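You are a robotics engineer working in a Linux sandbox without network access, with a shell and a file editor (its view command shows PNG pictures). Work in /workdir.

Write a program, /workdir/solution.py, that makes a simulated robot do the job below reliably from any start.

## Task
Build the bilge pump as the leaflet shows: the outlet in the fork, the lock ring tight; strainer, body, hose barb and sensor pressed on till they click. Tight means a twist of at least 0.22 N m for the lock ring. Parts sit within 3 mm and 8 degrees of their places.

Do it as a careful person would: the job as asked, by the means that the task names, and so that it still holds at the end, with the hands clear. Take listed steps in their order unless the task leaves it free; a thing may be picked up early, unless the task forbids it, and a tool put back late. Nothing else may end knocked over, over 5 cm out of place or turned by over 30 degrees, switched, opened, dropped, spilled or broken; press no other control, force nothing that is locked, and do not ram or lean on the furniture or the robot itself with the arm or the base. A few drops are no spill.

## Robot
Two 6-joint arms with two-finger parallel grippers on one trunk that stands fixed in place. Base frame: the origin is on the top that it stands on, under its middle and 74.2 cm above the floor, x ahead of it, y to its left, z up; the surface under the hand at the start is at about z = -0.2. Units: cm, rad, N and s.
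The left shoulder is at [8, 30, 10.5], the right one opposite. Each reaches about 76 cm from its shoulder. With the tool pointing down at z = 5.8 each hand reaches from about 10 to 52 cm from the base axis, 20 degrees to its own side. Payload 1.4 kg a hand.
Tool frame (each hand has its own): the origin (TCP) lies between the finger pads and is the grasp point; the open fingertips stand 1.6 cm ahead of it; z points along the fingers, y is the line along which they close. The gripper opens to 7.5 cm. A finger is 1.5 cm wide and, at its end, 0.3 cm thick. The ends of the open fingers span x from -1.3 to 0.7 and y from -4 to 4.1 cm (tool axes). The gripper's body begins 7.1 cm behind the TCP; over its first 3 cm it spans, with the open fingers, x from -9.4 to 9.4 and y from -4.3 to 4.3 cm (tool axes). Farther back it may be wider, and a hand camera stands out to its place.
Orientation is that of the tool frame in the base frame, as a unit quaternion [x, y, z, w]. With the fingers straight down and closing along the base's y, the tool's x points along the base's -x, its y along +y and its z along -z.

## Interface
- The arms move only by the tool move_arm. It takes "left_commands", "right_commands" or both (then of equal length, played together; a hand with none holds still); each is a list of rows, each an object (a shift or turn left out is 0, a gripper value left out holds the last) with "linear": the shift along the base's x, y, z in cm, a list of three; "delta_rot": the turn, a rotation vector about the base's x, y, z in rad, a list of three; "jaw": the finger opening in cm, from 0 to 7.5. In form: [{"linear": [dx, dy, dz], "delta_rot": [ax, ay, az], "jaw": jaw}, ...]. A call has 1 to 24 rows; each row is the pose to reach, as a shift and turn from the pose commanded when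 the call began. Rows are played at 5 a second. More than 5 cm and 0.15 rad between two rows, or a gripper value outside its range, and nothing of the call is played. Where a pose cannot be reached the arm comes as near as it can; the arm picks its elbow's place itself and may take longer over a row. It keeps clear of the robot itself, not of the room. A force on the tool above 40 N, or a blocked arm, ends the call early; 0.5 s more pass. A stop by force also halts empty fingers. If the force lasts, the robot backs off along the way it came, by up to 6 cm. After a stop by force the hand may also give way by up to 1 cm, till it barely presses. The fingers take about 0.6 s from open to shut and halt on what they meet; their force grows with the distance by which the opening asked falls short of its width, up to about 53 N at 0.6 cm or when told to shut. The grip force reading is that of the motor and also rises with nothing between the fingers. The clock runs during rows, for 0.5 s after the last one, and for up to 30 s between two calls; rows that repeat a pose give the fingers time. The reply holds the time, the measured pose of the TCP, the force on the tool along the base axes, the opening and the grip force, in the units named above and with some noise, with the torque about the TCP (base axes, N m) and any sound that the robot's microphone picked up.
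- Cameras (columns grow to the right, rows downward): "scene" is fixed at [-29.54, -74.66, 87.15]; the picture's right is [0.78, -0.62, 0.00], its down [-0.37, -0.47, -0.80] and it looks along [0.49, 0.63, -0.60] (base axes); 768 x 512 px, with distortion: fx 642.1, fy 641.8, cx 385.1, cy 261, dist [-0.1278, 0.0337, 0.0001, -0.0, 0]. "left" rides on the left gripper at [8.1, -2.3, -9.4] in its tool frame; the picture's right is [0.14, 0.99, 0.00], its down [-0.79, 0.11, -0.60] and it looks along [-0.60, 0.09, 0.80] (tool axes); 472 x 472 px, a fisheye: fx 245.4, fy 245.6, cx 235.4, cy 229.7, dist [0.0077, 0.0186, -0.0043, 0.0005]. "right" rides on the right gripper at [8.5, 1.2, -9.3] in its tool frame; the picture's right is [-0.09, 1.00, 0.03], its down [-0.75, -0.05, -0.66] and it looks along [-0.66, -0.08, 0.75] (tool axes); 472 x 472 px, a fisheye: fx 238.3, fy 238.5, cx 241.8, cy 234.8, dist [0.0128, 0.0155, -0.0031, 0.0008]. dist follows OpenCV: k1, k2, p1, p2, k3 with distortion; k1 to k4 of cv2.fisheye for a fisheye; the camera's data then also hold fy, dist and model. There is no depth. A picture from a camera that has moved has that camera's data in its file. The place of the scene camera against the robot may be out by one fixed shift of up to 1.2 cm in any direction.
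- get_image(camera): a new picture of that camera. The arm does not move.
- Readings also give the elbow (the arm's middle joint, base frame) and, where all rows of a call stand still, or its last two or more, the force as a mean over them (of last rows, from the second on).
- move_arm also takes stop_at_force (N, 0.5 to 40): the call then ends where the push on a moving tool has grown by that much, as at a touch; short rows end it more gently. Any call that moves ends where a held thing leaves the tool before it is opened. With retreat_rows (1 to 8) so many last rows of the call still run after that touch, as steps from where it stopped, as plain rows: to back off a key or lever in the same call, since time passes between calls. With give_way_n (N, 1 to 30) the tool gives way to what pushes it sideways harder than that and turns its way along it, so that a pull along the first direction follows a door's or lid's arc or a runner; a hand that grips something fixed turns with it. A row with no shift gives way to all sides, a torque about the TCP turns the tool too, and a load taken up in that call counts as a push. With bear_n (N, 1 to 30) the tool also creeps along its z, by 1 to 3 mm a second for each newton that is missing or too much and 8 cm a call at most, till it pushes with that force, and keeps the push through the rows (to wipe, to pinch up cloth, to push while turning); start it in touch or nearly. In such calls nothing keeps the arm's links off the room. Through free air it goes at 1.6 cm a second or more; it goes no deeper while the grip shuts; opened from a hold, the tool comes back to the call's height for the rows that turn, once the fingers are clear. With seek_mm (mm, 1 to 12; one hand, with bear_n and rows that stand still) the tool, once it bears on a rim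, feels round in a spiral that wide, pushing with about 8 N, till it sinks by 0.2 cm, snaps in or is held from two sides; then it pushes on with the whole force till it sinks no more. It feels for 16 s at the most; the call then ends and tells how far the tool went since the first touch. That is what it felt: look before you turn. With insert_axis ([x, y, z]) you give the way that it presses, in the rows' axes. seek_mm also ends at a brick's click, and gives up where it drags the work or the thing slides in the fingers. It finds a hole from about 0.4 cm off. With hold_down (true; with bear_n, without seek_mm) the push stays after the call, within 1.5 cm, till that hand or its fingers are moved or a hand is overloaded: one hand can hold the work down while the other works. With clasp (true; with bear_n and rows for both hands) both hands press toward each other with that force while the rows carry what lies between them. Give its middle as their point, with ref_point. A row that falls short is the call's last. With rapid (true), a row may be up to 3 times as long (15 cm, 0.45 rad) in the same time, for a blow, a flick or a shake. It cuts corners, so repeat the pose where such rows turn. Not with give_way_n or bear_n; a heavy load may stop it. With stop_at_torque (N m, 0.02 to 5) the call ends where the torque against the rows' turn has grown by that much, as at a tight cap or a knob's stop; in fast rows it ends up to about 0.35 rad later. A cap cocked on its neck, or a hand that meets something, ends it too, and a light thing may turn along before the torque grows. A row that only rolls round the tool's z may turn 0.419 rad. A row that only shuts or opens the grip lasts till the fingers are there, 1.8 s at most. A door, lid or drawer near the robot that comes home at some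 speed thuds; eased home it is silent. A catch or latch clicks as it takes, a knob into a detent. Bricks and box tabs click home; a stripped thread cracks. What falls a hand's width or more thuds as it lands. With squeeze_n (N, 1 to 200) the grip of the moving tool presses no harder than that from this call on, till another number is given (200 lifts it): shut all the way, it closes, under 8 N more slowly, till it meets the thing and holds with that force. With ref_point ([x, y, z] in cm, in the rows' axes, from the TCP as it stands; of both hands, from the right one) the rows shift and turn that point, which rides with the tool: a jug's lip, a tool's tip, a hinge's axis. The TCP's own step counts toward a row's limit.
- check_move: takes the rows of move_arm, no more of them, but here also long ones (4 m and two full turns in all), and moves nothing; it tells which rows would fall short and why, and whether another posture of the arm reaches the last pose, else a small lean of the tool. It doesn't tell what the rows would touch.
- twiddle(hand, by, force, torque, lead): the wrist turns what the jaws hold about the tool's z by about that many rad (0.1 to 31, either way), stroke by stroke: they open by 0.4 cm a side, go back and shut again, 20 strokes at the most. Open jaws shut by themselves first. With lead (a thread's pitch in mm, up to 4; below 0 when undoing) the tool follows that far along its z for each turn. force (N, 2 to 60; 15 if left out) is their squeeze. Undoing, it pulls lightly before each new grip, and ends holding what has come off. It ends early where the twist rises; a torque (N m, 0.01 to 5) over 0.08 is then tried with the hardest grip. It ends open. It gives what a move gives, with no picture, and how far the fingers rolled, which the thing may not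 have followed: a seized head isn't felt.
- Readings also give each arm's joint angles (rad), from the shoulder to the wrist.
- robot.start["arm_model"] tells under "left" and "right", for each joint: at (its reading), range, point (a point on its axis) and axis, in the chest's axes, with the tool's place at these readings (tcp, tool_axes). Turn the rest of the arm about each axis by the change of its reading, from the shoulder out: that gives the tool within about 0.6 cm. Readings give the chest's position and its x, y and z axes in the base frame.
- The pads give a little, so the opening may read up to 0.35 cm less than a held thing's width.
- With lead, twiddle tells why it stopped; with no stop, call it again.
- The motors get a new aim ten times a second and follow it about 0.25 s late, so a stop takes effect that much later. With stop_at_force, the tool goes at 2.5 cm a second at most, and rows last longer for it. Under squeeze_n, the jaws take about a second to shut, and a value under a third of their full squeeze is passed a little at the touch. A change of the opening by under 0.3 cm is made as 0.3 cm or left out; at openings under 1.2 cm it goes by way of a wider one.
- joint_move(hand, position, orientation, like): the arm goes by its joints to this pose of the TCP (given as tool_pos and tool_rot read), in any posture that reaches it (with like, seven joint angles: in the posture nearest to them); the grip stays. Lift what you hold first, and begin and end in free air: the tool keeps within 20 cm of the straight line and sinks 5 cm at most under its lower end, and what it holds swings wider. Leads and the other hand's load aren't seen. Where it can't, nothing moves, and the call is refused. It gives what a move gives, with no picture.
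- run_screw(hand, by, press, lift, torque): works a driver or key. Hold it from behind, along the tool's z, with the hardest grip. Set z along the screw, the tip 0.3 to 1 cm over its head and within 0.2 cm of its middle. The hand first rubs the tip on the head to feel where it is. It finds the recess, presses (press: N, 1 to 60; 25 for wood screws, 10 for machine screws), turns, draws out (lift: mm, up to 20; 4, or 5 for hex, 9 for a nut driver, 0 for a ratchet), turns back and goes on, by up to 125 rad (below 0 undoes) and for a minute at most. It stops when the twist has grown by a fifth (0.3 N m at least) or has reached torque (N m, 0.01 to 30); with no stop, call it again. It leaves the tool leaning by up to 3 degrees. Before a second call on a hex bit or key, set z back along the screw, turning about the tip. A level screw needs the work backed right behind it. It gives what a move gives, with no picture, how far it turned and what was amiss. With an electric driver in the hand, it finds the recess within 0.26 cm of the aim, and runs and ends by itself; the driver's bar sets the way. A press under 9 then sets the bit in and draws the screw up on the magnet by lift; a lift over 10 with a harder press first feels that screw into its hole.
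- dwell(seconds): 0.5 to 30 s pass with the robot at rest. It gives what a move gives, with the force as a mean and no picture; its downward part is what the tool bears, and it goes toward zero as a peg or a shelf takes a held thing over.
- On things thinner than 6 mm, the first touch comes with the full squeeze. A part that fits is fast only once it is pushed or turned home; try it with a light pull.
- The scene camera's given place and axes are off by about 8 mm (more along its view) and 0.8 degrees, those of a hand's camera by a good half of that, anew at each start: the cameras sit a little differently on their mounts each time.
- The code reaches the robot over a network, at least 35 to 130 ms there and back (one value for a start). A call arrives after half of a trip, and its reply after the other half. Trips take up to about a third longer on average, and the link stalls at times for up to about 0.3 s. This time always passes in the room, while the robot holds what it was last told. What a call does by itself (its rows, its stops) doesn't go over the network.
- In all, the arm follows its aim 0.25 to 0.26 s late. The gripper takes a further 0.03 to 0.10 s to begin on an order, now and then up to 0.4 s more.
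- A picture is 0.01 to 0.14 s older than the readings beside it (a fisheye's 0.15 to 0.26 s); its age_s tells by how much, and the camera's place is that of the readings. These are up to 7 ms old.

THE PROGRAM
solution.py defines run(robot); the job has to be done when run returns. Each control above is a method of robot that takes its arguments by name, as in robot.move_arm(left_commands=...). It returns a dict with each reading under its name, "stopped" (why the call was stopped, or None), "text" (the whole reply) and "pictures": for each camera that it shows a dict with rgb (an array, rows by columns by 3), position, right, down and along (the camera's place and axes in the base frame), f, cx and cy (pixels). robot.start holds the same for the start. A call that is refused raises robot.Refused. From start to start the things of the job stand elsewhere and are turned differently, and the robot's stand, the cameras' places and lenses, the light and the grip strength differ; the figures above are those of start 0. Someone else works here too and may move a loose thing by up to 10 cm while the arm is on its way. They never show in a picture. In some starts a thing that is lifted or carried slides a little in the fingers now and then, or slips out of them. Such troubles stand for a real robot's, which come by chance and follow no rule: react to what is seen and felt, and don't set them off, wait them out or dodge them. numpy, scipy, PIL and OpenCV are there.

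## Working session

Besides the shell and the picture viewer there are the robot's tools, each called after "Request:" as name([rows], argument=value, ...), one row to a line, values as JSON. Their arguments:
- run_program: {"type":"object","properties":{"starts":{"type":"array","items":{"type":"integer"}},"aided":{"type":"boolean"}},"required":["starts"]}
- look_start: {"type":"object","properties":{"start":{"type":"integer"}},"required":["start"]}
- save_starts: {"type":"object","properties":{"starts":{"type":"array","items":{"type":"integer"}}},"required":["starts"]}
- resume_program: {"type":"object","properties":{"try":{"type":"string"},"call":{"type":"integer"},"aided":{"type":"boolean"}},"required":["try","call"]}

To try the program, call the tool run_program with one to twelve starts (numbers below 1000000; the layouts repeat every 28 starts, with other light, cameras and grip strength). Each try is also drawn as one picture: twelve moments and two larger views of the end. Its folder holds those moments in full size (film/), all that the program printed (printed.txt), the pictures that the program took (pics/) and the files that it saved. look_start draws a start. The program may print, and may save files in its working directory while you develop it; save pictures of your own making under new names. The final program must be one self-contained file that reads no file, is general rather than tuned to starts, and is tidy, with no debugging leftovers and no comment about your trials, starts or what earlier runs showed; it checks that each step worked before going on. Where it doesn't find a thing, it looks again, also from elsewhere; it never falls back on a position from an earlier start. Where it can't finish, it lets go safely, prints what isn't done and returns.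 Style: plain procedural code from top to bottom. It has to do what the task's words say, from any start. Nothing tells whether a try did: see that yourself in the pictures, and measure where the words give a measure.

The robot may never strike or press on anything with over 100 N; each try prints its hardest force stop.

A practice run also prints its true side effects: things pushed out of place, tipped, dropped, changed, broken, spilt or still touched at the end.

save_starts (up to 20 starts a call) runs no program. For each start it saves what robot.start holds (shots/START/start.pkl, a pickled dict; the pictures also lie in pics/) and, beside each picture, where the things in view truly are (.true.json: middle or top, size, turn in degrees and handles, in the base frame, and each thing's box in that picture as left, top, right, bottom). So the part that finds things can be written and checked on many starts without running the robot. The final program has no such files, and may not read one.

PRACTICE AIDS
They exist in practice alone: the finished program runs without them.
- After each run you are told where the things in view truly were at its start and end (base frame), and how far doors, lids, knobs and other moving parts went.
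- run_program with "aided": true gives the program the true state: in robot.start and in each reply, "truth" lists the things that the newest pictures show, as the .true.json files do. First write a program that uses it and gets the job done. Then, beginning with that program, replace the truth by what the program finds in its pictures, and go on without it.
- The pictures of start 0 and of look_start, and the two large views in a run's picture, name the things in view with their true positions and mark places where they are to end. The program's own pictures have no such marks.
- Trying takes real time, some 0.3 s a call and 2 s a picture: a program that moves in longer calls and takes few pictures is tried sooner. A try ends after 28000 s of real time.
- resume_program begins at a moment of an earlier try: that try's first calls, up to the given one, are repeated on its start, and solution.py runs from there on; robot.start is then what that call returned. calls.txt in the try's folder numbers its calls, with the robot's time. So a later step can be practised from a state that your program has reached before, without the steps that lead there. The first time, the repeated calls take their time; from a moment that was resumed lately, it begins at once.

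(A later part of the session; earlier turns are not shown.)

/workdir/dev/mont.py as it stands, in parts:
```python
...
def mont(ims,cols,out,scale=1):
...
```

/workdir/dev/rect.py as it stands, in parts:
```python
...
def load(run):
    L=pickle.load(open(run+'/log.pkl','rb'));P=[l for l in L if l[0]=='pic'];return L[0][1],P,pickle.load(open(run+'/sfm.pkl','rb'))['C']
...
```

```bash
cd /workdir && cat src/*.py && cat dev/kin.py dev/cam.py dev/ex_base.py
```

```text
import itertools
import time
from types import SimpleNamespace

import cv2
import numpy as np
from scipy.spatial import ConvexHull
from scipy.spatial.transform import Rotation

# ---------------------------------------------------------------- poses

def rot(vector):
    return cv2.Rodrigues(np.asarray(vector, float))[0]


def pose(R=np.eye(3), p=(0, 0, 0)):
    T = np.eye(4)
    T[:3, :3], T[:3, 3] = R, p
    return T


def shift(x=0.0, y=0.0, z=0.0):
    return pose(p=(x, y, z))


def upright(p, yaw=0.0):
    return pose(rot([0, 0, yaw]), p)


def inv(T):
    return pose(T[:3, :3].T, -T[:3, :3].T @ T[:3, 3])


def apply(T, points):
    return points @ T[:3, :3].T + T[:3, 3]


def twist(x):
    """The pose of a shift x[:3] and a rotation vector x[3:]."""
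    return pose(rot(x[3:]), x[:3])


def untwist(T):
    return np.r_[T[:3, 3], Rotation.from_matrix(T[:3, :3]).as_rotvec()]


def adjoint(T):
    """Carries a small twist from the frame T into the frame that T is given in."""
    R = T[:3, :3]
    return np.block([[R, np.cross(T[:3, 3], R.T).T], [np.zeros((3, 3)), R]])


def spread(*sigmas):
    """The covariance of a twist with these six standard deviations."""
    return np.diag(np.square(sigmas))


def unit(v):
    return v / (np.linalg.norm(v, axis=-1, keepdims=True) + 1e-12)


def wrap(angle):
    return (angle + np.pi) % (2 * np.pi) - np.pi


def heading(v):
    return np.arctan2(v[1], v[0])


# ---------------------------------------------------------------- solids
# A shape is a list of solids: bodies of revolution and convex hulls, with painted faces.

NONE, BLACK, WHITE, GREY, STEEL, BLUE, RED, GREEN, YELLOW, ORANGE = range(10)


def lathe(paint, profile, frame=np.eye(4)):
    """A body of revolution. The profile (radius, height[, paint]) runs anticlockwise."""
    a = np.array([p[:2] for p in profile], float)
    paints = np.array([p[2] if len(p) > 2 else paint for p in profile])
    middle = np.array([0, 0, (a[:, 1].min() + a[:, 1].max()) / 2])
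    return dict(frame=frame, profile=a, paints=paints, middle=middle,
                radius=np.hypot(a[:, 0], a[:, 1] - middle[2]).max())


def hull(paint, points):
    points = np.array(points, float)
    faces = ConvexHull(points)
    edges = [sorted(set(faces.simplices[i]) & set(faces.simplices[j]))
             for i, others in enumerate(faces.neighbors) for j in others
             if i < j and faces.equations[i, :3] @ faces.equations[j, :3] < 0.97]
    middle = points.mean(0)
    return dict(frame=np.eye(4), planes=np.unique(faces.equations.round(7), axis=0), paint=paint,
                edges=points[sorted(edges)], middle=middle,
                radius=np.linalg.norm(points - middle, axis=1).max())


def block(paint, xs, ys, zs):
    return hull(paint, list(itertools.product(xs, ys, zs)))


def placed(shape, T):
    return [dict(solid, frame=T @ solid["frame"]) for solid in shape]


def hit_lathe(solid, eye, rays):
    r0, z0 = solid["profile"].T
    dr, dz = (np.roll(solid["profile"], -1, 0) - solid["profile"]).T
    flat = np.abs(dz) < 1e-3
    slope = dr / np.where(flat, 1, dz)
    across, toward = (rays[:, :2] ** 2).sum(1)[:, None], (rays[:, :2] @ eye[:2])[:, None]
    up = rays[:, 2:] + 1e-12
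    r_eye = r0 + slope * (eye[2] - z0)
    a, b, c = across - (slope * up) ** 2 + 1e-12, toward - r_eye * slope * up, eye[:2] @ eye[:2] - r_eye ** 2
    root = b * b - a * c
    t = np.where(flat, (z0 - eye[2]) / up, (-b - np.sign(dz) * np.sqrt(np.abs(root))) / a)
    r = np.sqrt(np.abs(across * t * t + 2 * toward * t + eye[:2] @ eye[:2]))
    along = np.where(flat, (r - r0) / (dr + 1e-12), (eye[2] + t * up - z0) / (dz + 1e-12))
    t = np.where((flat | (root > 0)) & (along >= 0) & (along <= 1) & (t > 0), t, np.inf)
    return t.min(1), solid["paints"][t.argmin(1)]


def hit_hull(solid, eye, rays):
    facing = rays @ solid["planes"][:, :3].T + 1e-12
    t = -(solid["planes"][:, :3] @ eye + solid["planes"][:, 3]) / facing
    enter, leave = np.where(facing < 0, t, 0).max(1), np.where(facing > 0, t, np.inf).min(1)
    return np.where(enter < leave, enter, np.inf), np.full(len(rays), solid["paint"])


def cast(shape, eye, rays):
    """Distance to and paint of the first surface on each unit ray from the eye."""
    depth, paint = np.full(len(rays), np.inf), np.full(len(rays), NONE)
    for solid in shape:
        e, d = apply(inv(solid["frame"]), eye), rays @ solid["frame"][:3, :3]
        to = solid["middle"] - e
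        near = np.flatnonzero(to @ to - (d @ to) ** 2 < solid["radius"] ** 2)
        if len(near):
            t, p = (hit_lathe if "profile" in solid else hit_hull)(solid, e, d[near])
            first = t < depth[near]
            depth[near[first]], paint[near[first]] = t[first], p[first]
    return depth, paint


def outline(solid, eye, step):
    """Points and tangents along the creases and the silhouette of a solid."""
    points, tangents, lines = [], [], list(solid.get("edges", []))
    if "profile" in solid:
        e = apply(inv(solid["frame"]), eye)
        start, end = solid["profile"], np.roll(solid["profile"], -1, 0)
        way = unit(end - start)
        crease = ((way * np.roll(way, 1, 0)).sum(1) < 0.6) | (solid["paints"] != np.roll(solid["paints"], 1))
        for i, ((r, z), (r1, z1)) in enumerate(zip(start, end)):
            if r > 0:
                angle = np.linspace(0, 2 * np.pi, max(8, int(2 * np.pi * r / step)), endpoint=False)
                c, s = np.cos(angle), np.sin(angle)
                front = [w[1] * (e[0] * c + e[1] * s - r) - w[0] * (e[2] - z) > 0 for w in way[[i - 1, i]]]
                keep = crease[i] | (front[0] != front[1])
                points.append(np.c_[r * c, r * s, z + 0 * c][keep])
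                tangents.append(np.c_[-s, c, 0 * c][keep])
            cosine = (r + way[i, 0] / (way[i, 1] + 1e-12) * (e[2] - z)) / (np.hypot(e[0], e[1]) + 1e-9)
            if r + r1 > 0 and abs(cosine) < 1:
                for angle in heading(e) + np.arccos(cosine) * np.array([-1, 1]):
                    c, s = np.cos(angle), np.sin(angle)
                    lines.append(np.array([[r * c, r * s, z], [r1 * c, r1 * s, z1]]))
    for a, b in lines:
        count = int(np.linalg.norm(np.cross(b - a, unit(a - apply(inv(solid["frame"]), eye)))) / step + 0.5)
        points.append(a + (np.arange(count)[:, None] + 0.5) / max(count, 1) * (b - a))
        tangents.append(np.tile(unit(b - a), (count, 1)))
    return apply(solid["frame"], np.vstack(points)), np.vstack(tangents) @ solid["frame"][:3, :3].T


import numpy as np, cv2, pickle
from scipy.spatial.transform import Rotation as Ro
def rot(v): return cv2.Rodrigues(np.asarray(v,float))[0]
def rotvec(R): return Ro.from_matrix(R).as_rotvec()
def pose(R,p):
    T=np.eye(4);T[:3,:3]=R;T[:3,3]=p;return T
def inv(T): return pose(T[:3,:3].T,-T[:3,:3].T@T[:3,3])
DOWN=np.diag([-1.,1,-1])
J6=[0,1,3,4,5,6]
def model(st,h):
    m=st['arm_model'][h];c=np.array(st['chest position'])
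    U,_,V=np.linalg.svd(np.array(m['tool_axes']).T)
    ax=np.array(m['axis'])[J6]
    return dict(at=np.array(m['at'])[J6],range=np.array(m['range'])[J6],point=np.array(m['point'])[J6]+c,axis=ax/np.linalg.norm(ax,axis=1)[:,None],tool=pose(U@V,np.array(m['tcp'])+c))
def fk(m,q):
    T=np.eye(4);A=[];P=[]
    for i in range(6):
        A.append(T[:3,:3]@m['axis'][i]);P.append(T[:3,:3]@m['point'][i]+T[:3,3])
        R=rot(m['axis'][i]*(q[i]-m['at'][i]));T=T@pose(R,m['point'][i]-R@m['point'][i])
    T=T@m['tool'];A=np.array(A);P=np.array(P)
    return T,np.vstack([np.cross(A,T[:3,3]-P).T,A.T])
def ik(m,G,q=None):
    if q is None:
        q=m['at'].copy();d=G[:3,3]-m['point'][0];q[0]+=np.arctan2(d[1],d[0])*m['axis'][0][2]
    for _ in range(60):
        T,J=fk(m,q);e=np.r_[G[:3,3]-T[:3,3],20*rotvec(G[:3,:3]@T[:3,:3].T)]
        if np.linalg.norm(e)<1e-3:return q
        J[3:]*=20;d=np.linalg.solve(J.T@J+0.5*np.eye(6),J.T@e);q=q+d*min(1,.4/np.abs(d).max())
    return None
def margin(m,q):
    return -1 if q is None else min((q-m['range'][:,0]).min(),(m['range'][:,1]-q).min())
from kin import *
def campose(p):
    U,_,V=np.linalg.svd(np.array([p['right'],p['down'],p['along']]).T);return pose(U@V,p['position'])
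def project(p,X):
    r=np.hypot(X[...,0],X[...,1])+1e-9;t=np.arctan2(r,X[...,2]);k=p['dist'];t2=t*t
    d=t*(1+t2*(k[0]+t2*(k[1]+t2*(k[2]+t2*k[3]))))/r
    return np.stack([p['cx']+p['f']*d*X[...,0],p['cy']+p['fy']*d*X[...,1]],-1)
def rays(p,uv):
    x=(uv[...,0]-p['cx'])/p['f'];y=(uv[...,1]-p['cy'])/p['fy'];d=np.hypot(x,y)+1e-9;t=d.copy();k=p['dist']
    for _ in range(8):
        t2=t*t;t=d/(1+t2*(k[0]+t2*(k[1]+t2*(k[2]+t2*k[3]))))
    return np.stack([np.sin(t)*x/d,np.sin(t)*y/d,np.cos(t)],-1)
def apply(T,X): return X@T[:3,:3].T+T[:3,3]
import time,os
LOG=[]
class G: pass
g=G()
def begin(robot):
    g.robot=robot;st=robot.start;g.last=st
    g.m={h:model(st,h) for h in('left','right')}
    g.cmd={h:tool(h) for h in g.m}
    LOG.append(('start',{k:v for k,v in st.items()}))
def tool(h): return pose(Ro.from_quat(g.last[h+'_tool_rot']).as_matrix(),g.last[h+'_tool_pos'])
def go(h,T,jaw=None,v=3,w=.12,hold=1,**kw):
    T0=g.cmd[h]; d=T[:3,3]-T0[:3,3]; rv=rotvec(T[:3,:3]@T0[:3,:3].T)
    n=int(max(np.linalg.norm(d)/v,np.linalg.norm(rv)/w))+1
    if n+hold>24:
        go(h,pose(rot(rv/2)@T0[:3,:3],T0[:3,3]+d/2),jaw,v,w,0,**kw);return go(h,T,jaw,v,w,hold,**kw)
    rows=[{'linear':list(d*min(n,i+1)/n),'delta_rot':list(rv*min(n,i+1)/n)} for i in range(n+hold)]
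    if jaw is not None:
        for r in rows:r['jaw']=jaw
    r=g.robot.move_arm(**{h+'_commands':rows},**kw)
    g.cmd[h]=T.copy();g.last=r
    LOG.append(('move',h,T.copy(),r))
    if r['stopped'] or any('reach' in k for k in r):
        print('!!',r['stopped'],[(k,r[k]) for k in r if 'reach' in k]);g.cmd[h]=tool(h)
    return r
def pic(h,tag=''):
    r=g.robot.get_image(camera=h);p=r['pictures'][h]
    LOG.append(('pic',h,tag,p,g.last,r.get('truth')));return p
def save(): pickle.dump(LOG,open('log.pkl','wb'))
def facing(h,p,yaw=0,tilt=0):
    d=np.array(p)-g.m[h]['point'][0];a=np.arctan2(d[1],d[0])+np.radians(yaw)
    return rot([0,0,a])@rot([0,-np.radians(tilt),0])@DOWN
```

```bash
cd /workdir && cat dev/geo.py dev/g4.py dev/g5.py dev/ex3.py dev/ex1.py dev/mont.py; cat dev/dims.json | tr -d '\n ' 
```

```text
import sys,pickle,json,os;sys.path.insert(0,'/workdir/dev')
from cam import campose,project,rays
from kin import model,fk,J6
from mont import mont
for f in('00_head','10_geometry','20_solids'):exec(open(f'/workdir/src/{f}.py').read())
D=dict(i_sr=.78,i_f0=.8,i_f1=1.1,i_fr=1.15,i_nr=.6,i_nz=2.0,i_tr=.25,i_h=2.4,
 m_r=1.7,m_d=.15,m_hr=.65,m_h=2.6,m_b=.25,
 c_sr=1.7,c_f0=1.8,c_f1=2.2,c_fr=2.6,c_r=1.85,c_w0=3.4,c_w1=4.4,c_h=6.4,c_c=.2,c_cz=.3,
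 l_r=2.96,l_h=2.0,l_i=1.98,l_j=2.65,l_t=1.7,
 s_r=3.,s_h=2.,s_i=2.7,s_f=.5,s_p=.17,s_ph=2.6,
 b_r=2.6,b_s=5.6,b_l=2.15,b_h=6.,b_i=1.85,b_x=5.6,b_or=1.2,b_o0=2.,b_o1=5.,b_oi=.85,b_pr=.9,b_pz=3.,
 o_i=2.2,o_r=2.62,o_h=.6,o_c=.15,
 h_r=1.6,h_c=1.7,h_i=1.27,h_b=1.08,h_t=.95,h_h=4.4,h_j=.7,
 w_x=1.6,w_y=2.6,w_h=3.6,w_c=.15,w_d=.55,w_dy=1.2,
 p_x0=-4.6,p_x1=15.2,p_y=4.5,p_h=.4,p_br=1.12,p_bh=.3,p_f0=4.9,p_f1=6.3,p_fy=1.75,p_fi=1.35,p_fs=2.4,p_fh=3.6,p_c0=10.3,p_c1=14.5,p_cy=3.1,p_cw=.42,p_ch=.9,p_sx=.7,p_sy=3.8,p_sr=.35)
if os.path.exists('/workdir/dev/dims.json'):D.update(json.load(open('/workdir/dev/dims.json')))
def shapes(D,only=None):
    d=SimpleNamespace(**D);S={}
    S['non-return insert']=lambda:[lathe(GREEN,[(0,0),(d.i_sr,0),(d.i_sr,d.i_f0),(d.i_fr,d.i_f0),(d.i_fr,d.i_f1),(d.i_nr,d.i_f1),(d.i_nr,d.i_nz),(d.i_tr,d.i_h),(0,d.i_h)])]
    S['impeller']=lambda:[lathe(BLACK,[(d.m_b,0),(d.m_r,0),(d.m_r,d.m_d),(d.m_hr,d.m_d),(d.m_hr,d.m_h),(d.m_b,d.m_h)])]
    S['motor cartridge']=lambda:[lathe(RED,[(0,0,BLACK),(d.c_sr,0,BLACK),(d.c_sr,d.c_f0),(d.c_fr,d.c_f0),(d.c_fr,d.c_f1),(d.c_r,d.c_f1),(d.c_r,d.c_w0,WHITE),(d.c_r,d.c_w1),(d.c_r,d.c_h-d.c_cz),(d.c_r-d.c_c,d.c_h),(0,d.c_h)])]
    S['lock ring']=lambda:[lathe(BLACK,[(d.l_j,0),(d.l_r,0),(d.l_r,d.l_h),(d.l_i,d.l_h),(d.l_i,d.l_t),(d.l_j,d.l_t)])]
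    S['strainer base']=lambda:[lathe(BLUE,[(0,0),(d.s_r,0),(d.s_r,d.s_h),(d.s_i,d.s_h),(d.s_i,d.s_f),(d.s_p,d.s_f,STEEL),(d.s_p,d.s_ph,STEEL),(0,d.s_ph)])]
    S['pump body']=lambda:[lathe(WHITE,[(d.b_i,0),(d.b_r,0),(d.b_r,d.b_s),(d.b_l,d.b_s),(d.b_l,d.b_h),(d.b_i,d.b_h)]),lathe(WHITE,[(0,d.b_o0),(d.b_or,d.b_o0),(d.b_or,d.b_o1),(d.b_oi,d.b_o1),(d.b_oi,3.4),(0,3.4)],shift(d.b_x)),lathe(WHITE,[(0,2.2),(d.b_pr,2.2),(d.b_pr,4.72),(0,4.72)],pose(rot([0,np.pi/2,0]),(0,0,d.b_pz)))]
    S['seal ring']=lambda:[lathe(ORANGE,[(d.o_i,0),(d.o_r-d.o_c,0),(d.o_r,.2),(d.o_r,d.o_h-.2),(d.o_r-d.o_c,d.o_h),(d.o_i,d.o_h)])]
    S['hose barb']=lambda:[lathe(GREY,[(d.h_i,0),(d.h_r,0),(d.h_r,d.h_c),(d.h_b,d.h_c),(d.h_b,3.7),(d.h_t,d.h_h),(d.h_j,d.h_h),(d.h_j,1.3),(d.h_i,1.3)])]
    S['water level sensor']=lambda:[hull(YELLOW,[(a*x,b*y,z) for a in(-1,1) for b in(-1,1) for x,y,z in((d.w_x,d.w_y-d.w_c,0),(d.w_x-d.w_c,d.w_y,0),(d.w_x,d.w_y-d.w_c,d.w_h-d.w_c),(d.w_x-d.w_c,d.w_y,d.w_h-d.w_c),(d.w_x-d.w_c,d.w_y-d.w_c,d.w_h))])]+[lathe(BLACK,[(0,d.w_h-.2),(d.w_d,d.w_h+.01),(0,d.w_h+.01)],shift(0,a*d.w_dy)) for a in(-1,1)]
    S['plate']=lambda:[block(STEEL,(d.p_x0,d.p_x1),(-d.p_y,d.p_y),(0,d.p_h))]+placed([lathe(STEEL,[(0,0),(d.p_br,0),(d.p_br,d.p_bh),(0,d.p_bh)]),block(STEEL,(d.p_f0,d.p_f1),(-d.p_fi,d.p_fi),(0,d.p_fs))]+[block(STEEL,(d.p_f0,d.p_f1),(a*d.p_fi,a*d.p_fy),(0,d.p_fh)) for a in(-1,1)]+[block(BLACK,(d.p_c0,d.p_c1),(a*d.p_cy,a*(d.p_cy-d.p_cw)),(0,d.p_ch)) for a in(-1,1)]+[block(BLACK,x,(-d.p_cy,d.p_cy),(0,d.p_ch)) for x in((d.p_c0,d.p_c0+d.p_cw),(d.p_c1-d.p_cw,d.p_c1))],shift(z=d.p_h))
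    return {k:v() for k,v in S.items() if only in(None,k)}
KEY=dict(i='non-return insert',m='impeller',c='motor cartridge',l='lock ring',s='strainer base',b='pump body',o='seal ring',h='hose barb',w='water level sensor',p='plate')
def allpts(shape,eye,step):
    o=[outline(s,eye,step) for s in shape];return np.vstack([a for a,b in o]),np.vstack([b for a,b in o])
def edgelets(shape,eye,step,others=()):
    P,t=allpts(shape,eye,step);v=P-eye;dist=np.linalg.norm(v,axis=1);u=v/dist[:,None];m=unit(np.cross(u,t))
    (d0,p0),(d1,p1)=[cast(shape,eye,u+s*m*2e-4) for s in(-1,1)]
    ok=(np.minimum(d0,d1)>dist-.3)&(np.minimum(d0,d1)<dist+.3)&(cast(shape,eye,u)[0]>dist-.02)
    kind=np.where(p0!=p1,2,np.where(np.abs(np.minimum(d0,99)-np.minimum(d1,99))>.3,1,0))
    for s in(-1,1): ok&=cast(others,eye,unit(u+s*m*.012))[0]>dist
    return np.flatnonzero(ok),P,u,m,dist,kind,np.c_[p0,p1]
def feat(p):
    lab=cv2.cvtColor(p['rgb'].astype(np.float32)/255,cv2.COLOR_RGB2Lab);return lab*np.float32([1,1.3,1.3])
def profile(p,F,T,u,m,R,h=.5):
    d=np.arange(-R-1,R+1.01,h);t=np.cross(m,u);acc=0
    for k in(-1.5,0,1.5):
        X=(u+t*k/230)[:,None]+m[:,None]*d[:,None]/230;acc=acc+cv2.remap(F,project(p,X@T[:3,:3].T).astype(np.float32),None,cv2.INTER_CUBIC)/3
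    g=np.linalg.norm(acc[:,4:]+acc[:,3:-1]-acc[:,1:-3]-acc[:,:-4],axis=2)/3;return d[2:-2],g
def peaks(d,g,sig):
    pk=(g[:,1:-1]>=g[:,:-2])&(g[:,1:-1]>g[:,2:]);s=pk*g[:,1:-1]**2/(g[:,1:-1]**2+16)*g[:,1:-1]**.5*np.exp(-.5*(d[1:-1]/sig)**2);k=s.argmax(1)+1;i=np.arange(len(g))
    a,b,c=g[i,k-1],g[i,k],g[i,k+1];off=d[k]+(d[1]-d[0])*np.clip(.5*(a-c)/(a-2*b+c-1e-9),-1,1)
    return off,(s.max(1)>0)*b**2/(b**2+9)*np.exp(-.5*(off/sig)**2)
def truepose(t,s):
    a=np.radians(t['yaw']);c=np.array(t['centre'],float)
    T=upright(np.r_[c[:2],t['foot_top_z'][0]],a)
    if t['name']=='pump body':T=T@shift(-2.1*s)
    if t['name']=='hose barb':T=upright(c,a)@pose(rot([0,np.radians(t['tilt']),0]))@shift(z=-2.2*s)
    return T
def draw(p,T,P,im,z=2,col=(255,0,255)):
    for x,y in (project(p,apply(T,P))+.5)*z-.5:cv2.circle(im,(int(x*8),int(y*8)),7,col,-1,cv2.LINE_AA,3)
from geo import *
np.set_printoptions(suppress=True,linewidth=200)
FD=dict(x0=.6,x1=.7,x2=.7,f0=-.7,f1=-2.5,f2=-5.2,t0=.2,t1=.65,t2=2.15,z0=1.6,z1=-1.2,z2=-4.7,i0=0.,i1=.04,i2=.2,za=-6.7,zb=-5.9,zc=-6.15,zr=-6.7,xr=-1.7)
def finger(d,sg,jaw,top):
    y=lambda t:sg*(jaw/2+t)
    lv=lambda x,f,i,t,z:[(x,y(i),z),(x,y(t),z),(f,y(i),z),(f,y(i+.15),z)]
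    a,b=lv(d.x0,d.f0,d.i0,d.t0,d.z0),lv(d.x1,d.f1,d.i1,d.t1,d.z1)
    return [hull(BLACK,a+b),hull(BLACK,b+[(d.x2,y(d.t2),d.z2),(d.x2,y(d.t2),top),(d.x2,y(d.i2),top),(d.f2,y(d.i2),-5.),(d.f2,y(d.t2),top),(d.f2,y(d.i2),top)])]
def grip(D,side,jaw):
    d=SimpleNamespace(**D);return finger(d,side,jaw,d.za)+finger(d,-side,jaw,d.zb)
body=lambda side:[block(BLACK,(-9,-1.5),(-6.5,6.5),(-20,-5.9)),block(BLACK,(-9,.7),(-4*side,6.5*side),(-20,-5.9))]
V=[]
for s in range(40):
    st=pickle.load(open(f'shots/{s}/start.pkl','rb'))
    for h,sg in(('left',1),('right',-1)):
        p=st['pictures'][h];V.append(dict(s=s,h=h,sg=sg,T0=inv(campose(p))@model(st,h)['tool'],pics=[(p,feat(p),7.5)]))
for l in pickle.load(open('runs/009_start29/log.pkl','rb')):
    if l[0]=='pic' and l[2]=='jaw' and l[4][l[1]+'_gripper_width']>1:V[58+(l[1]=='right')]['pics'].append((l[3],feat(l[3]),l[4][l[1]+'_gripper_width']))
G=np.array(list(itertools.product(np.arange(-1.2,1.21,.12),repeat=3)))
for v in V:
    p,F,jaw=v['pics'][0];T=v['T0'];ok,X,u,m,dist,kind,pt=edgelets(grip(FD,v['sg'],jaw),inv(T)[:3,3],.35,body(v['sg']));ok=ok[kind[ok]==2];n=(m*np.where(pt[:,1]==NONE,1,-1)[:,None])[ok]
    B=np.log(cv2.GaussianBlur(F[...,0],None,1)+8);a,b=[cv2.remap(B,project(p,apply(T,(X[ok]+k*n)[None]+G[:,None])).astype(np.float32),None,cv2.INTER_LINEAR) for k in(.12,-.12)]
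    v['T']=T@pose(p=G[np.clip(a-b,-.2,.5).sum(1).argmax()])
keys=list(FD);F0=dict(FD)
for sig in(4,3,2,1.5,1.2,1,1,1):
    N=6*len(V)+len(keys);H=np.zeros((N,N));b=np.zeros(N);E=[];cache={}
    for i,v in enumerate(V):
        T=v['T'];eye=inv(T)[:3,3]
        for p,F,jaw in v['pics']:
            if (v['sg'],jaw) not in cache:cache[v['sg'],jaw]=[grip(FD,v['sg'],jaw)]+[grip({**FD,k:FD[k]+1e-6},v['sg'],jaw) for k in keys]
            S=cache[v['sg'],jaw];ok,X,u,m,dist,kind,pt=edgelets(S[0],eye,.15,body(v['sg']));ok=ok[(kind[ok]==2)&((X[ok,2]>-4.3)|(X[ok,1]*v["sg"]<0))]
            off,w=peaks(*profile(p,F,T,u[ok],m[ok],2.5*sig+1),sig);Js=[np.c_[m,np.cross(X,m)][ok]*230/dist[ok,None]];E.append(off[w>.1])
            for s2 in S[1:]:
                X2=allpts(s2,eye,.15)[0];Js.append((((X2-X)*m).sum(1)*230/dist*1e6)[ok,None] if X2.shape==X.shape and np.abs(X2-X).max()<1e-3 else np.zeros((len(ok),1)))
            Js=np.hstack(Js);cols=list(range(6*i,6*i+6))+list(range(N-len(keys),N));H[np.ix_(cols,cols)]+=Js.T@(Js*w[:,None]);b[cols]+=Js.T@(w*off)
        A=adjoint(T);Pi=A.T@np.linalg.inv(spread(.3,.3,.5,.006,.006,.006))@A;sl=slice(6*i,6*i+6);H[sl,sl]+=Pi;b[sl]+=Pi@untwist(inv(T)@v['T0'])
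    for a,k in enumerate(keys):j=N-len(keys)+a;ww=1e7 if k in("z0",) else 25;H[j,j]+=ww;b[j]+=ww*(F0[k]-FD[k])
    x=np.linalg.solve(H,b)
    for i,v in enumerate(V):v['T']=v['T']@twist(x[6*i:6*i+6])
    for k,d in zip(keys,x[-len(keys):]):FD[k]+=d
    print(sig,np.median(np.abs(np.concatenate(E))),flush=True)
print({k:round(float(v),2) for k,v in FD.items()})
e=np.array([untwist(v['T0']@inv(v['T'])) for v in V]);print(e[::2].mean(0).round(3),e[1::2].mean(0).round(3),e.std(0).round(3));print(e[[2,3,58,59,0,1,56,57]].round(3))
pickle.dump({(v['s'],v['h']):inv(v['T']) for v in V},open('dev/mounts.pkl','wb'))
ims=[]
for v in (V[0],V[5],V[58]):
    p,F,jaw=v['pics'][-1];ok,X,u,m,dist,kind,pt=edgelets(grip(FD,v['sg'],jaw),inv(v['T'])[:3,3],.2,body(v['sg']));im=cv2.resize(p['rgb'][...,::-1],None,fx=2,fy=2);draw(p,v['T'],X[ok][kind[ok]==2],im);ims.append(im[::-1,::-1][120:600,130:830])
mont(ims,3,'tmp/m1.png',.9)
from geo import *
from rect import load
from kin import ik
from scipy.optimize import least_squares
np.set_printoptions(suppress=True,linewidth=200)
st,P,_=load('runs/005_start29');W,C=pickle.load(open('dev/g3.pkl','rb'));M=pickle.load(open('dev/mounts.pkl','rb'))
P=[];CM=[]
for r in('005','008'):
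    for l in pickle.load(open(f'runs/{r}_start29/log.pkl','rb')):
        if l[0]=='move':c=l[2]
        if l[0]=='pic':P.append(l);CM.append(c)
for c in C:c[:3,3]*=1.009
for h in('left','right'):
    idx=[i for i in range(len(P)) if P[i][1]==h and i not in(48,49,56,62)];m=model(st,h);Q={i:np.array(P[i][4][h+'_joint angles'])[J6] for i in idx}
    X0=inv(m['tool'])@campose(st['pictures'][h]);Q={i:ik(m,campose(P[i][3])@inv(X0),Q[i]) for i in idx}
    dirn={i:np.clip((ik(m,CM[i],Q[i])-Q[i])/[.004,.015,.009,.011,.011,.008],-1,1) for i in idx}
    def lever(q):
        T,J=fk(m,q);c=T[:3,:3]@[-4.4,0,-14];return (J[:3]+np.cross(J[3:].T,c).T)[2]
    for name,use in(('off',[]),('off+sag',[1]),('off+base',[2]),('off+bl',[3]),('off+sag+bl',[1,3]),('off+sag+bl+gain',[1,3,4]),('all',[1,2,3,4])):
        def res(y):
            y=y.reshape(-1,6);o=[]
            for i in idx:
                q=Q[i]+y[0]+y[1]*lever(Q[i])/30+y[3]*dirn[i]+y[4]*(Q[i]-m['at'])
                e=untwist(inv(twist(y[2])@fk(m,q)[0]@twist(y[5]))@C[i]@inv(M[29,h]));o.append(e/[.05,.05,.05,.002,.002,.002])
            sg=np.array([[.05]*6,[.02]*6,[.5]*3+[.01]*3,[.005]*6,[.01]*6,[.1]*3+[.005]*3])
            for k in(1,2,3,4):
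                if k not in use:sg[k]=1e-6
            return np.r_[np.ravel(o),(y/sg).ravel()]
        r=least_squares(res,np.zeros(36));y=r.x.reshape(-1,6);print(h,name,(r.fun[:-36].reshape(-1,6).std(0)*[.05,.05,.05,2,2,2]).round(2))
        if name in('off','off+sag+bl','all'):print(y[[0]+use+[5]].round(3))
BAND=np.array([.0035,.013,.008,.010,.010,.007])
def qnow(h): return ik(g.m[h],tool(h),np.array(g.last[h+'_joint angles'])[J6])
def fine(h,T,n=3,tag='fine'):
    m=g.m[h];q0=qnow(h);q1=ik(m,T,q0);off=BAND*np.clip((q1-q0)/.0015,-1,1);rows=[];T0=g.cmd[h]
    for i in range(n):
        U=fk(m,q0+(q1-q0)*(i+1)/n+off)[0];rows.append({'linear':list(U[:3,3]-T0[:3,3]),'delta_rot':list(rotvec(U[:3,:3]@T0[:3,:3].T))})
    g.last=g.robot.move_arm(**{h+'_commands':rows});g.cmd[h]=U
    print(tag,(tool(h)[:3,3]-T[:3,3]).round(2),((q1-q0)*1000).round(),((qnow(h)-q1)*1000).round(1))
def show(h,tag):
    q=qnow(h);qc=ik(g.m[h],g.cmd[h],q);r=g.last
    print(tag,r['time_s'],r['stopped'],tool(h)[:3,3],'cmd-q',((qc-q)*1000).round(),'F',r[h+'_wrist_force'],'tau',(fk(g.m[h],q)[1].T@np.r_[np.array(r[h+'_wrist_force'])/100,r[h+'_torque']]).round(2),[(k,r[k]) for k in r if k not in g.robot.start and 'allow' not in k])
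def run(robot):
    np.set_printoptions(suppress=True,linewidth=200)
    begin(robot);h='left';rng=np.random.default_rng(0)
    c=np.array([30,36,4]);T=pose(facing(h,c,0,0),c)
    U=T.copy();U[2,3]=11;go(h,U,jaw=0);go(h,T)
    for k in range(5):
        U=T.copy();U[:3,3]+=rng.normal(size=3)*.3
        for i in range(2): fine(h,U)
    fine(h,T)
    for z in (3.3,2.6):
        T[2,3]=z;fine(h,T,tag='down')
    for z in np.arange(2,-2.6,-.5):
        T[2,3]=z;go(h,T,hold=3);show(h,'press %.1f'%z)
        if g.last['stopped']:break
    T[2,3]=4;go(h,T);show(h,'up')
    T[2,3]=-1;go(h,T,v=.3,stop_at_force=10);show(h,'stop')
    g.last=robot.move_arm(left_commands=[{'linear':[0,0,0]}]*3);show(h,'still')
    g.last=robot.move_arm(left_commands=[{'linear':[0,0,0]}]*15,bear_n=20);show(h,'bear')
    g.last=robot.move_arm(left_commands=[{'linear':[0,0,0]}]*3);show(h,'still')
    g.last=robot.move_arm(left_commands=[{'linear':[0,0,0]}]*15,bear_n=20,hold_down=True);show(h,'bear hold')
    g.last=robot.dwell(seconds=1);show(h,'dwell')
    g.last=robot.move_arm(left_commands=[{'linear':[0,0,0]}]*5,bear_n=20,seek_mm=4);show(h,'seek')
    g.cmd[h]=tool(h)
    T[2,3]=5;go(h,T);show(h,'up')
    save()
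def run(robot):
    begin(robot);print(os.getcwd(),os.path.exists('/workdir/dev'))
    th={t['name']:np.array(t['centre']) for t in robot.start['truth']}
    th['boss']=np.array([32.5,10,0]);th['fork']=np.array([33,4,1]);th['cradle']=np.array([33,-2,0])
    for h,names in (('left',['pump body','water level sensor','impeller','motor cartridge','lock ring','non-return insert','boss','fork','cradle']),('right',['hose barb','strainer base','seal ring','cradle','fork'])):
        home=g.cmd[h].copy()
        for n in names:
            c=th[n]
            for yaw,tilt,z,ahead in((-70,0,8.5,3),(0,0,8.5,6),(0,30,9.5,-1),(70,20,9,0)):
                R=facing(h,c,yaw,tilt);f=-R[:,0]*[1,1,0];f/=np.linalg.norm(f)
                T=pose(R,np.r_[c[:2],z]+f*ahead)
                if margin(g.m[h],ik(g.m[h],T))<.05: print('skip',n,yaw);continue
                go(h,T,hold=2);pic(h,n)
        go(h,home)
    save()
import sys,cv2,numpy as np
def mont(ims,cols,out,scale=1):
    ims=[cv2.imread(i) if isinstance(i,str) else i for i in ims]
    ims=[cv2.resize(i,None,fx=scale,fy=scale,interpolation=cv2.INTER_AREA if scale<1 else cv2.INTER_CUBIC) for i in ims]
    h=max(i.shape[0] for i in ims);w=max(i.shape[1] for i in ims)
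    rows=(len(ims)+cols-1)//cols
    M=np.zeros((h*rows,w*cols,3),np.uint8)
    for k,i in enumerate(ims):
        M[k//cols*h:k//cols*h+i.shape[0],k%cols*w:k%cols*w+i.shape[1]]=i
    cv2.imwrite(out,M)
if __name__=='__main__':
    mont(sys.argv[4:],int(sys.argv[2]),sys.argv[1],float(sys.argv[3]))
{"i_sr":0.6742671424818616,"i_f0":0.7910999056654422,"i_f1":1.0799091850527927,"i_fr":1.1490882382255974,"i_nr":0.5838408908024522,"i_nz":2.004250272246833,"i_tr":0.26185050050567144,"i_h":2.3996225699600173,"m_r":1.6959397407612198,"m_d":0.10685647524453619,"m_hr":0.6699399025222571,"m_h":2.5963707247538115,"m_b":0.23263012523894244,"c_sr":1.7159117783722413,"c_f0":2.0001702165794883,"c_f1":2.377635182822283,"c_fr":2.596579767781302,"c_r":1.9633097157233692,"c_w0":3.583639920887637,"c_w1":4.600453306791046,"c_h":6.402039256163479,"c_c":0.2529638151595236,"c_cz":0.4741652267392469,"l_r":2.965999472719261,"l_h":1.9871602075554815,"l_i":2.04396259489293,"l_j":2.6531719714786033,"l_t":1.6982992747063892,"s_r":2.9983652026393264,"s_h":1.9299334310156209,"s_i":2.647248648427862,"s_f":0.8104463361709497,"s_p":0.18834112883430132,"s_ph":2.5996520809463894,"b_r":2.606723591522595,"b_s":5.647532044020922,"b_l":2.154482645813828,"b_h":5.99536723070926,"b_i":1.9212477584141125,"b_x":5.6126078997391255,"b_or":1.1953051799426113,"b_o0":1.8470350138904676,"b_o1":4.8352496860692655,"b_oi":0.8099807158168587,"b_pr":0.9044791438568013,"b_pz":2.632484654384052,"o_i":2.200136033882727,"o_r":2.645594500815057,"o_h":0.5981675231285066,"o_c":0.24987092070852293,"h_r":1.5942189683697143,"h_c":1.6837937422495621,"h_i":1.2263376218696416,"h_b":1.0048484417195975,"h_t":0.9428106695906368,"h_h":4.39938133421325,"h_j":0.6768064229322716,"w_x":1.5899277846566173,"w_y":2.5859549819487686,"w_h":3.5987183795873587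,"w_c":0.17879501160519615,"w_d":0.5791253757797064,"w_dy":1.2014333897897946,"p_x0":-4.928895202541448,"p_x1":16.030387844372072,"p_y":4.781000819204195,"p_h":0.5462812747089226,"p_br":1.1398694062773902,"p_bh":0.3265924068679375,"p_f0":5.0675501184022655,"p_f1":6.248913699912691,"p_fy":1.8883017611754853,"p_fi":1.3055263358055391,"p_fs":2.3116860326654063,"p_fh":3.4049884356608997,"p_c0":10.480745298954865,"p_c1":14.664309305075497,"p_cy":3.0943442767261895,"p_cw":0.40511832875497206,"p_ch":0.8140872308864755,"p_sx":0.7244999999999999,"p_sy":3.9329999999999994,"p_sr":0.36224999999999996}
```

View /workdir/start0/pics/000_scene.png

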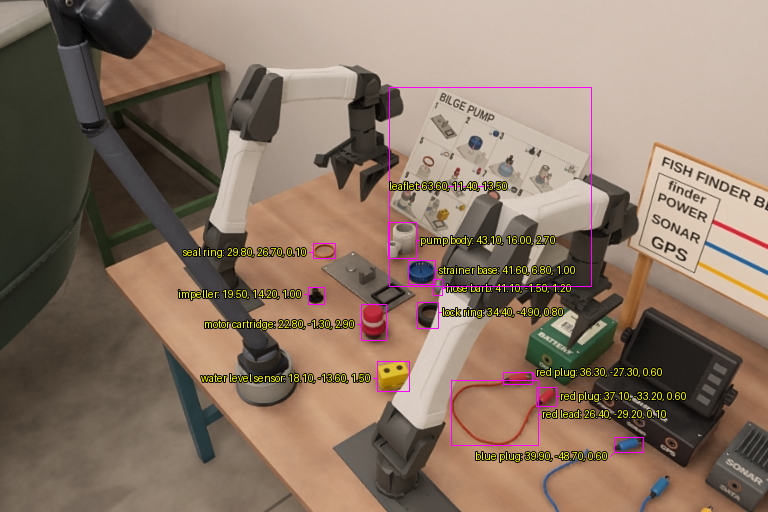

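View /workdir/start0/pics/000_left.png

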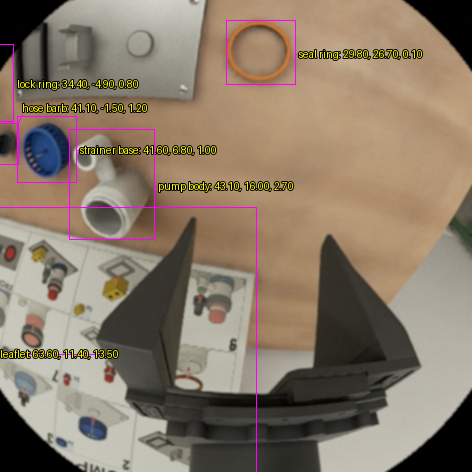

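```bash
cd /workdir && ls tmp runs/005_start29 runs/005_start29/pics | head -120; python3 -c "
import pickle
st=pickle.load(open('shots/0/start.pkl','rb'))
for k,v in st.items():
    if k=='pictures':
        for c,p in v.items(): print(c,{a:(b if a!='rgb' else b.shape) for a,b in p.items()})
    else: print(k,repr(v)[:1500])
"
```

```text
runs/005_start29:
calls.txt
film
film.png
log.pkl
pics
printed.txt
sfm.pkl
solution.py

runs/005_start29/pics:
000_left.json
000_left.png
000_right.json
000_right.png
000_scene.json
000_scene.png
002_left.json
002_left.png
005_left.json
005_left.png
007_left.json
007_left.png
010_left.json
010_left.png
014_left.json
014_left.png
016_left.json
016_left.png
019_left.json
019_left.png
021_left.json
021_left.png
025_left.json
025_left.png
028_left.json
028_left.png
030_left.json
030_left.png
032_left.json
032_left.png
036_left.json
036_left.png
039_left.json
039_left.png
041_left.json
041_left.png
044_left.json
044_left.png
047_left.json
047_left.png
049_left.json
049_left.png
052_left.json
052_left.png
054_left.json
054_left.png
057_left.json
057_left.png
059_left.json
059_left.png
062_left.json
062_left.png
065_left.json
065_left.png
067_left.json
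067_left.png
070_left.json
070_left.png
072_left.json
072_left.png
075_left.json
075_left.png
077_left.json
077_left.png
080_left.json
080_left.png
082_left.json
082_left.png
085_left.json
085_left.png
087_left.json
087_left.png
091_right.json
091_right.png
093_right.json
093_right.png
096_right.json
096_right.png
098_right.json
098_right.png
101_right.json
101_right.png
103_right.json
103_right.png
105_right.json
105_right.png
107_right.json
107_right.png
110_right.json
110_right.png
112_right.json
112_right.png
115_right.json
115_right.png
117_right.json
117_right.png
119_right.json
119_right.png
122_right.json
122_right.png
124_right.json
124_right.png

tmp:
g3.txt
m1.png
m2.png
m3.png
mont.py
stopped None
text 'time_s: 0.0\nleft_tool_pos: [39.47, 29.43, 11.54]\nleft_tool_rot: [-0.001, 1.0, -0.006, -0.011]\nleft_wrist_force: [-0.1, -0.3, 0.1]\nleft_torque: [0.01, -0.01, 0.0]\nleft_gripper_width: 7.5\nleft_gripper_force: 0.1\nleft_joint angles: [0.009, 0.44, 0.0, 1.328, 1.396, 1.559, 0.012]\nleft_elbow: [19.2, 29.9, 34.41]\nright_tool_pos: [39.81, -29.49, 12.03]\nright_tool_rot: [0.002, 1.0, 0.005, -0.011]\nright_wrist_force: [-0.1, 1.4, 0.3]\nright_torque: [0.01, -0.02, 0.0]\nright_gripper_width: 7.5\nright_gripper_force: 0.0\nright_joint angles: [0.009, 0.454, 0.0, 1.288, 1.422, 1.56, 0.012]\nright_elbow: [19.6, -29.89, 34.19]\nchest position: [0.01, -0.01, 10.48]\nchest axes: [[1.0, 0.0, 0.0], [0.0, 1.0, 0.0], [0.0, 0.0, 1.0]]'
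time_s 0.0
left_tool_pos [39.47, 29.43, 11.54]
left_tool_rot [-0.001, 1.0, -0.006, -0.011]
left_wrist_force [-0.1, -0.3, 0.1]
left_torque [0.01, -0.01, 0.0]
left_gripper_width 7.5
left_gripper_force 0.1
left_joint angles [0.009, 0.44, 0.0, 1.328, 1.396, 1.559, 0.012]
left_elbow [19.2, 29.9, 34.41]
right_tool_pos [39.81, -29.49, 12.03]
right_tool_rot [0.002, 1.0, 0.005, -0.011]
right_wrist_force [-0.1, 1.4, 0.3]
right_torque [0.01, -0.02, 0.0]
right_gripper_width 7.5
right_gripper_force 0.0
right_joint angles [0.009, 0.454, 0.0, 1.288, 1.422, 1.56, 0.012]
right_elbow [19.6, -29.89, 34.19]
chest position [0.01, -0.01, 10.48]
chest axes [[1.0, 0.0, 0.0], [0.0, 1.0, 0.0], [0.0, 0.0, 1.0]]
scene {'position': array([-29.54, -74.66,  87.15]), 'right': array([ 0.7844, -0.6202,  0.    ]), 'down': array([-0.3743, -0.4734, -0.7973]), 'along': array([ 0.4945,  0.6254, -0.6035]), 'f': 642.1, 'cx': 385.1, 'cy': 261.0, 'fy': 641.8, 'dist': array([-1.278e-01,  3.370e-02,  1.000e-04, -0.000e+00,  0.000e+00]), 'model': 'radial', 'age_s': 0.119, 'rgb': (512, 768, 3)}
right {'position': array([ 31.37, -28.4 ,  21.57]), 'right': array([ 0.0903,  0.9958, -0.0163]), 'down': array([ 0.7625, -0.0586,  0.6443]), 'along': array([ 0.6407, -0.0707, -0.7646]), 'f': 238.3, 'cx': 241.8, 'cy': 234.8, 'fy': 238.5, 'dist': array([ 0.0128,  0.0155, -0.0031,  0.0008]), 'model': 'fisheye', 'age_s': 0.259, 'rgb': (472, 472, 3)}
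left {'position': array([31.55, 27.26, 21.17]), 'right': array([-0.1413,  0.99  , -0.0055]), 'down': array([0.8021, 0.1177, 0.5854]), 'along': array([ 0.5802,  0.0784, -0.8107]), 'f': 245.4, 'cx': 235.4, 'cy': 229.7, 'fy': 245.6, 'dist': array([ 0.0077,  0.0186, -0.0043,  0.0005]), 'model': 'fisheye', 'age_s': 0.242, 'rgb': (472, 472, 3)}
arm_model {'left': {'at': [0.00925, 0.43947, 0.0, 1.32872, 1.39626, 1.5584, 0.01169], 'range': [[-2.58309, 3.01942], [-1.53589, 2.05949], [0.0, 0.0], [0.03491, 3.05433], [-1.53589, 1.53589], [0.03491, 3.10669], [-2.05949, 2.05949]], 'point': [[6.0, 30.0, -4.09], [8.0, 29.98, 0.0], [8.0, 29.98, 0.0], [19.23, 29.87, 23.89], [44.43, 29.64, 24.97], [48.21, 29.61, 17.48], [44.18, 29.6, 14.05]], 'axis': [[0.0, 0.0, -1.0], [0.0093, 1.0, 0.0], [0.0, 0.0, 0.0], [0.0093, 1.0, 0.0], [0.0093, 1.0, 0.0], [0.9997, -0.0093, -0.0229], [0.023, 0.0121, 0.9997]], 'slides': [False, False, False, False, False, False, False], 'tcp': [39.48, 29.43, 1.05], 'tool_axes': [[-0.9997, -0.0024, 0.0231], [-0.0027, 0.9999, -0.012], [-0.023, -0.0121, -0.9997]]}, 'right': {'at': [0.00873, 0.45396, 0.0, 1.28753, 1.42157, 1.56032, 0.01187], 'range': [[-2.58309, 3.01942], [-1.53589, 2.05949], [0.0, 0.0], [0.03491, 3.05433], [-1.53589, 1.53589], [0.03491, 3.10669], [-2.05949, 2.05949]], 'point': [[6.0, -30.0, -4.09], [8.0, -29.98, 0.0], [8.0, -29.98, 0.0], [19.58, -29.88, 23.73], [44.74, -29.66, 25.48], [48.53, -29.63, 18.0], [44.5, -29.63, 14.55]], 'axis': [[0.0, 0.0, 1.0], [-0.0087, 1.0, 0.0], [0.0, 0.0, 0.0], [-0.0087, 1.0, 0.0], [-0.0087, 1.0, 0.0], [-0.9997, -0.0087, 0.0216], [-0.0216, 0.0103, -0.9997]], 'slides': [False, False, False, False, False, False, False], 'tcp': [39.82, -29.48, 1.55], 'tool_axes': [[-0.9998, 0.0032, 0.0217], [0.0034, 0.9999, 0.0102], [-0.0216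, 0.0103, -0.9997]]}}
```

```bash
cd /workdir && cat > tmp/a.py <<'E'
import sys;sys.path.insert(0,'dev')
import pickle
from mont import mont
L=[l for l in pickle.load(open('runs/005_start29/log.pkl','rb')) if l[0]=='pic']
L2=[l for l in pickle.load(open('runs/008_start29/log.pkl','rb')) if l[0]=='pic']
mont([l[3]['rgb'][::-1,::-1,::-1] for l in L[1::6]+L2[2::4]],4,'tmp/m1.png',1)
E
python3 tmp/a.py; cat runs/007_start3/printed.txt | tail -30
```

```text
fine [ 0.01  0.08 -0.05] [ 0. -7.  6. -3.  2. -1.] [-1.4  1.4  0.4 -2.   2.  -2.1]
fine [-0.12 -0.13 -0.09] [-10.  19. -11.  -8.  -2. -10.] [ 0.6  2.   2.7  2.  -5.2 -0.1]
fine [0.06 0.02 0.02] [-1. -2. -3. -2.  5.  0.] [ 0.9 -2.   0.7 -2.9  1.5  0.2]
fine [ 0.06 -0.04  0.04] [  8. -32.  29.   7.  -1.   9.] [-0.9  1.7 -3.4  2.2 -4.   2.6]
fine [ 0.09  0.12 -0.03] [ 1. -2.  3. -2.  4. -3.] [-2.6  0.7 -0.2 -4.7  1.5 -1. ]
fine [ 0.08 -0.01  0.06] [ -4.  -6.  22. -12.  -2.  -6.] [-1.   2.2 -5.1  3.4 -4.  -1.7]
fine [-0.02 -0.05  0.03] [ 1. -2.  5. -3.  4.  2.] [ 3.7 -2.2  1.   0.7  4.   5.3]
fine [-0.1  -0.02 -0.17] [ -0.  22. -40.  18.  -4.  -2.] [-1.6  4.6  3.1 -1.3 -3.2 -4.3]
down [-0.03  0.03  0.07] [  2.   5.  15. -27.   3.   4.] [ 2.   3.1 -5.6  7.7  6.7  5.6]
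down [-0.04  0.02 -0.04] [ -2.   7.  23. -36.  -7.  -6.] [-0.1  2.9 -0.9  1.8  2.5  3.4]
press 2.0 20.1 None [30.   36.06  2.36] cmd-q [  1.   6.   9. -14.  -2.  -2.] F [1.1, 0.6, 0.5] tau [-0.08 -0.17 -0.47 -0.23  0.1  -0.01] [('left_mean force', [1.57, 0.27, 1.23]), ('right_mean force', [-0.02, -0.1, 0.12])]
press 1.5 21.6 None [30.09 36.14  1.98] cmd-q [  4.  10.  11. -14.  -1.  -2.] F [0.8, 0.4, 2.3] tau [-0.06 -0.51 -0.64 -0.02  0.07  0.  ] [('left_mean force', [0.41, 0.03, 1.99]), ('right_mean force', [-0.01, 0.06, -0.21])]
press 1.0 23.0 None [29.99 36.08  1.47] cmd-q [  2.  12.   7. -15.  -1.  -1.] F [0.1, -1.1, 1.6] tau [ 0.28 -0.28 -0.17  0.18 -0.16  0.04] [('left_mean force', [-0.42, -0.14, 1.65]), ('right_mean force', [0.17, -0.07, 0.05])]
press 0.5 24.4 None [30.1  36.06  1.26] cmd-q [  1.  16.  16. -26.  -1.  -3.] F [0.6, 0.0, 6.3] tau [ 0.05 -1.58 -1.45  0.04 -0.06 -0.  ] [('left_mean force', [0.19, 0.14, 6.48]), ('right_mean force', [-0.16, 0.14, -0.14])]
press 0.0 25.8 None [30.11 36.1   1.22] cmd-q [  2.  24.  27. -45.  -1.  -1.] F [2.2, 0.1, 9.5] tau [ 0.11 -2.29 -2.42 -0.03 -0.07  0.02] [('left_mean force', [1.26, 0.27, 8.94]), ('right_mean force', [-0.19, -0.05, 0.1])]
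press -0.5 27.2 None [30.11 36.07  1.18] cmd-q [  1.  33.  36. -63.  -1.  -2.] F [1.2, -0.2, 12.9] tau [ 0.13 -3.05 -2.75  0.29 -0.02  0.01] [('left_mean force', [1.32, 0.64, 13.28]), ('right_mean force', [-0.19, 0.0, -0.12])]
press -1.0 28.6 None [30.1  36.12  1.14] cmd-q [  3.  45.  44. -80.  -1.  -0.] F [2.2, 0.7, 16.6] tau [-0.04 -3.96 -3.8   0.2   0.09  0.  ] [('left_mean force', [1.85, -0.02, 16.82]), ('right_mean force', [0.03, 0.08, -0.33])]
press -1.5 30.0 None [30.1  36.08  1.1 ] cmd-q [  2.  55.  52. -99.  -1.  -2.] F [2.0, 0.4, 20.3] tau [ 0.05 -4.7  -4.31  0.49 -0.   -0.02] [('left_mean force', [2.21, 0.65, 21.1]), ('right_mean force', [0.0, 0.19, -0.08])]
press -2.0 31.4 None [30.09 36.07  1.05] cmd-q [   2.   66.   60. -117.   -1.   -2.] F [1.1, 0.6, 23.9] tau [-0.08 -5.65 -4.88  0.64  0.02 -0.01] [('left_mean force', [1.27, 0.42, 24.57]), ('right_mean force', [0.14, 0.13, 0.0])]
press -2.5 32.8 None [29.96 36.    0.89] cmd-q [  -0.   74.   65. -136.   -2.   -2.] F [1.5, 0.3, 27.3] tau [ 0.03 -6.25 -5.37  0.92 -0.04 -0.01] [('left_mean force', [1.56, 0.68, 27.02]), ('right_mean force', [-0.09, 0.24, -0.27])]
up 34.2 None [29.74 36.    3.4 ] cmd-q [  2. -10. -16.  14.  -1.   0.] F [-0.3, -0.1, -2.0] tau [ 0.02  0.4   0.4  -0.09  0.05 -0.01] []
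!! stopped in row 15 (left hand): the force on the tool changed by as much as was asked; the commanded pose now lies on the row's line, as far along as the tool got []
stop 37.9 stopped in row 15 (left hand): the force on the tool changed by as much as was asked; the commanded pose now lies on the row's line, as far along as the tool got [29.81 35.99  1.42] cmd-q [0. 0. 0. 0. 0. 0.] F [1.7, 0.7, 0.1] tau [-0.05 -0.14 -0.61 -0.38  0.05 -0.02] [('stopped in row 15 (left hand)', "the force on the tool changed by as much as was asked; the commanded pose now lies on the row's line, as far along as the tool got")]
still 39.1 None [29.83 36.04  1.41] cmd-q [ 2. -1.  1.  0. -0. -0.] F [-0.5, 0.5, 0.0] tau [-0.13  0.09  0.18  0.14  0.13 -0.05] [('left_mean force', [0.25, 0.02, 0.77]), ('right_mean force', [-0.02, 0.02, -0.08])]
bear 42.8 None [30.   36.02  1.1 ] cmd-q [-0. -5. -7. 20.  1. -0.] F [1.6, 0.9, 21.6] tau [-0.13 -5.05 -4.53  0.53  0.08 -0.01] [('left_mean force', [1.58, 0.43, 17.9]), ('right_mean force', [-0.5, 0.09, 0.1])]
still 44.0 None [30.   36.02  1.1 ] cmd-q [-0. -5. -7. 20.  1. -0.] F [1.6, 1.3, 22.0] tau [-0.2  -5.16 -4.65  0.52  0.1  -0.06] [('left_mean force', [1.78, 0.79, 22.17]), ('right_mean force', [0.05, -0.26, 0.03])]
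bear hold 47.6 None [30.   36.02  1.1 ] cmd-q [-0. -5. -7. 20.  1. -0.] F [2.5, 0.5, 21.1] tau [-0.01 -4.95 -4.65  0.39 -0.07  0.04] [('left_mean force', [2.15, 1.0, 21.65]), ('left_still pressing with', 20), ('right_mean force', [-0.27, 0.07, -0.01])]
dwell 49.2 None [30.   36.02  1.1 ] cmd-q [-0. -5. -7. 20.  1. -0.] F [2.3, 1.6, 21.9] tau [-0.27 -5.17 -4.85  0.38  0.15 -0.03] [('left_mean force', [2.15, 0.83, 21.68]), ('left_still pressing with', 20), ('right_mean force', [-0.28, -0.29, -0.03])]
seek 66.0 None [30.03 36.09  1.2 ] cmd-q [ 10. -12.   5.   7.  16.  13.] F [1.9, 0.1, 11.4] tau [ 0.16 -2.66 -2.61  0.17 -0.07 -0.05] [('left_mean force', [-0.12, -0.02, 11.1]), ('right_mean force', [-0.16, 0.01, -0.09]), ('the left tool went since the first touch', [0.01, 0.04, 0.01])]
up 67.2 None [29.91 36.13  2.98] cmd-q [  1. -37. -45.  69.  -6.   6.] F [-0.1, 0.4, -1.6] tau [-0.1   0.29  0.23 -0.15  0.02 -0.02] []
```

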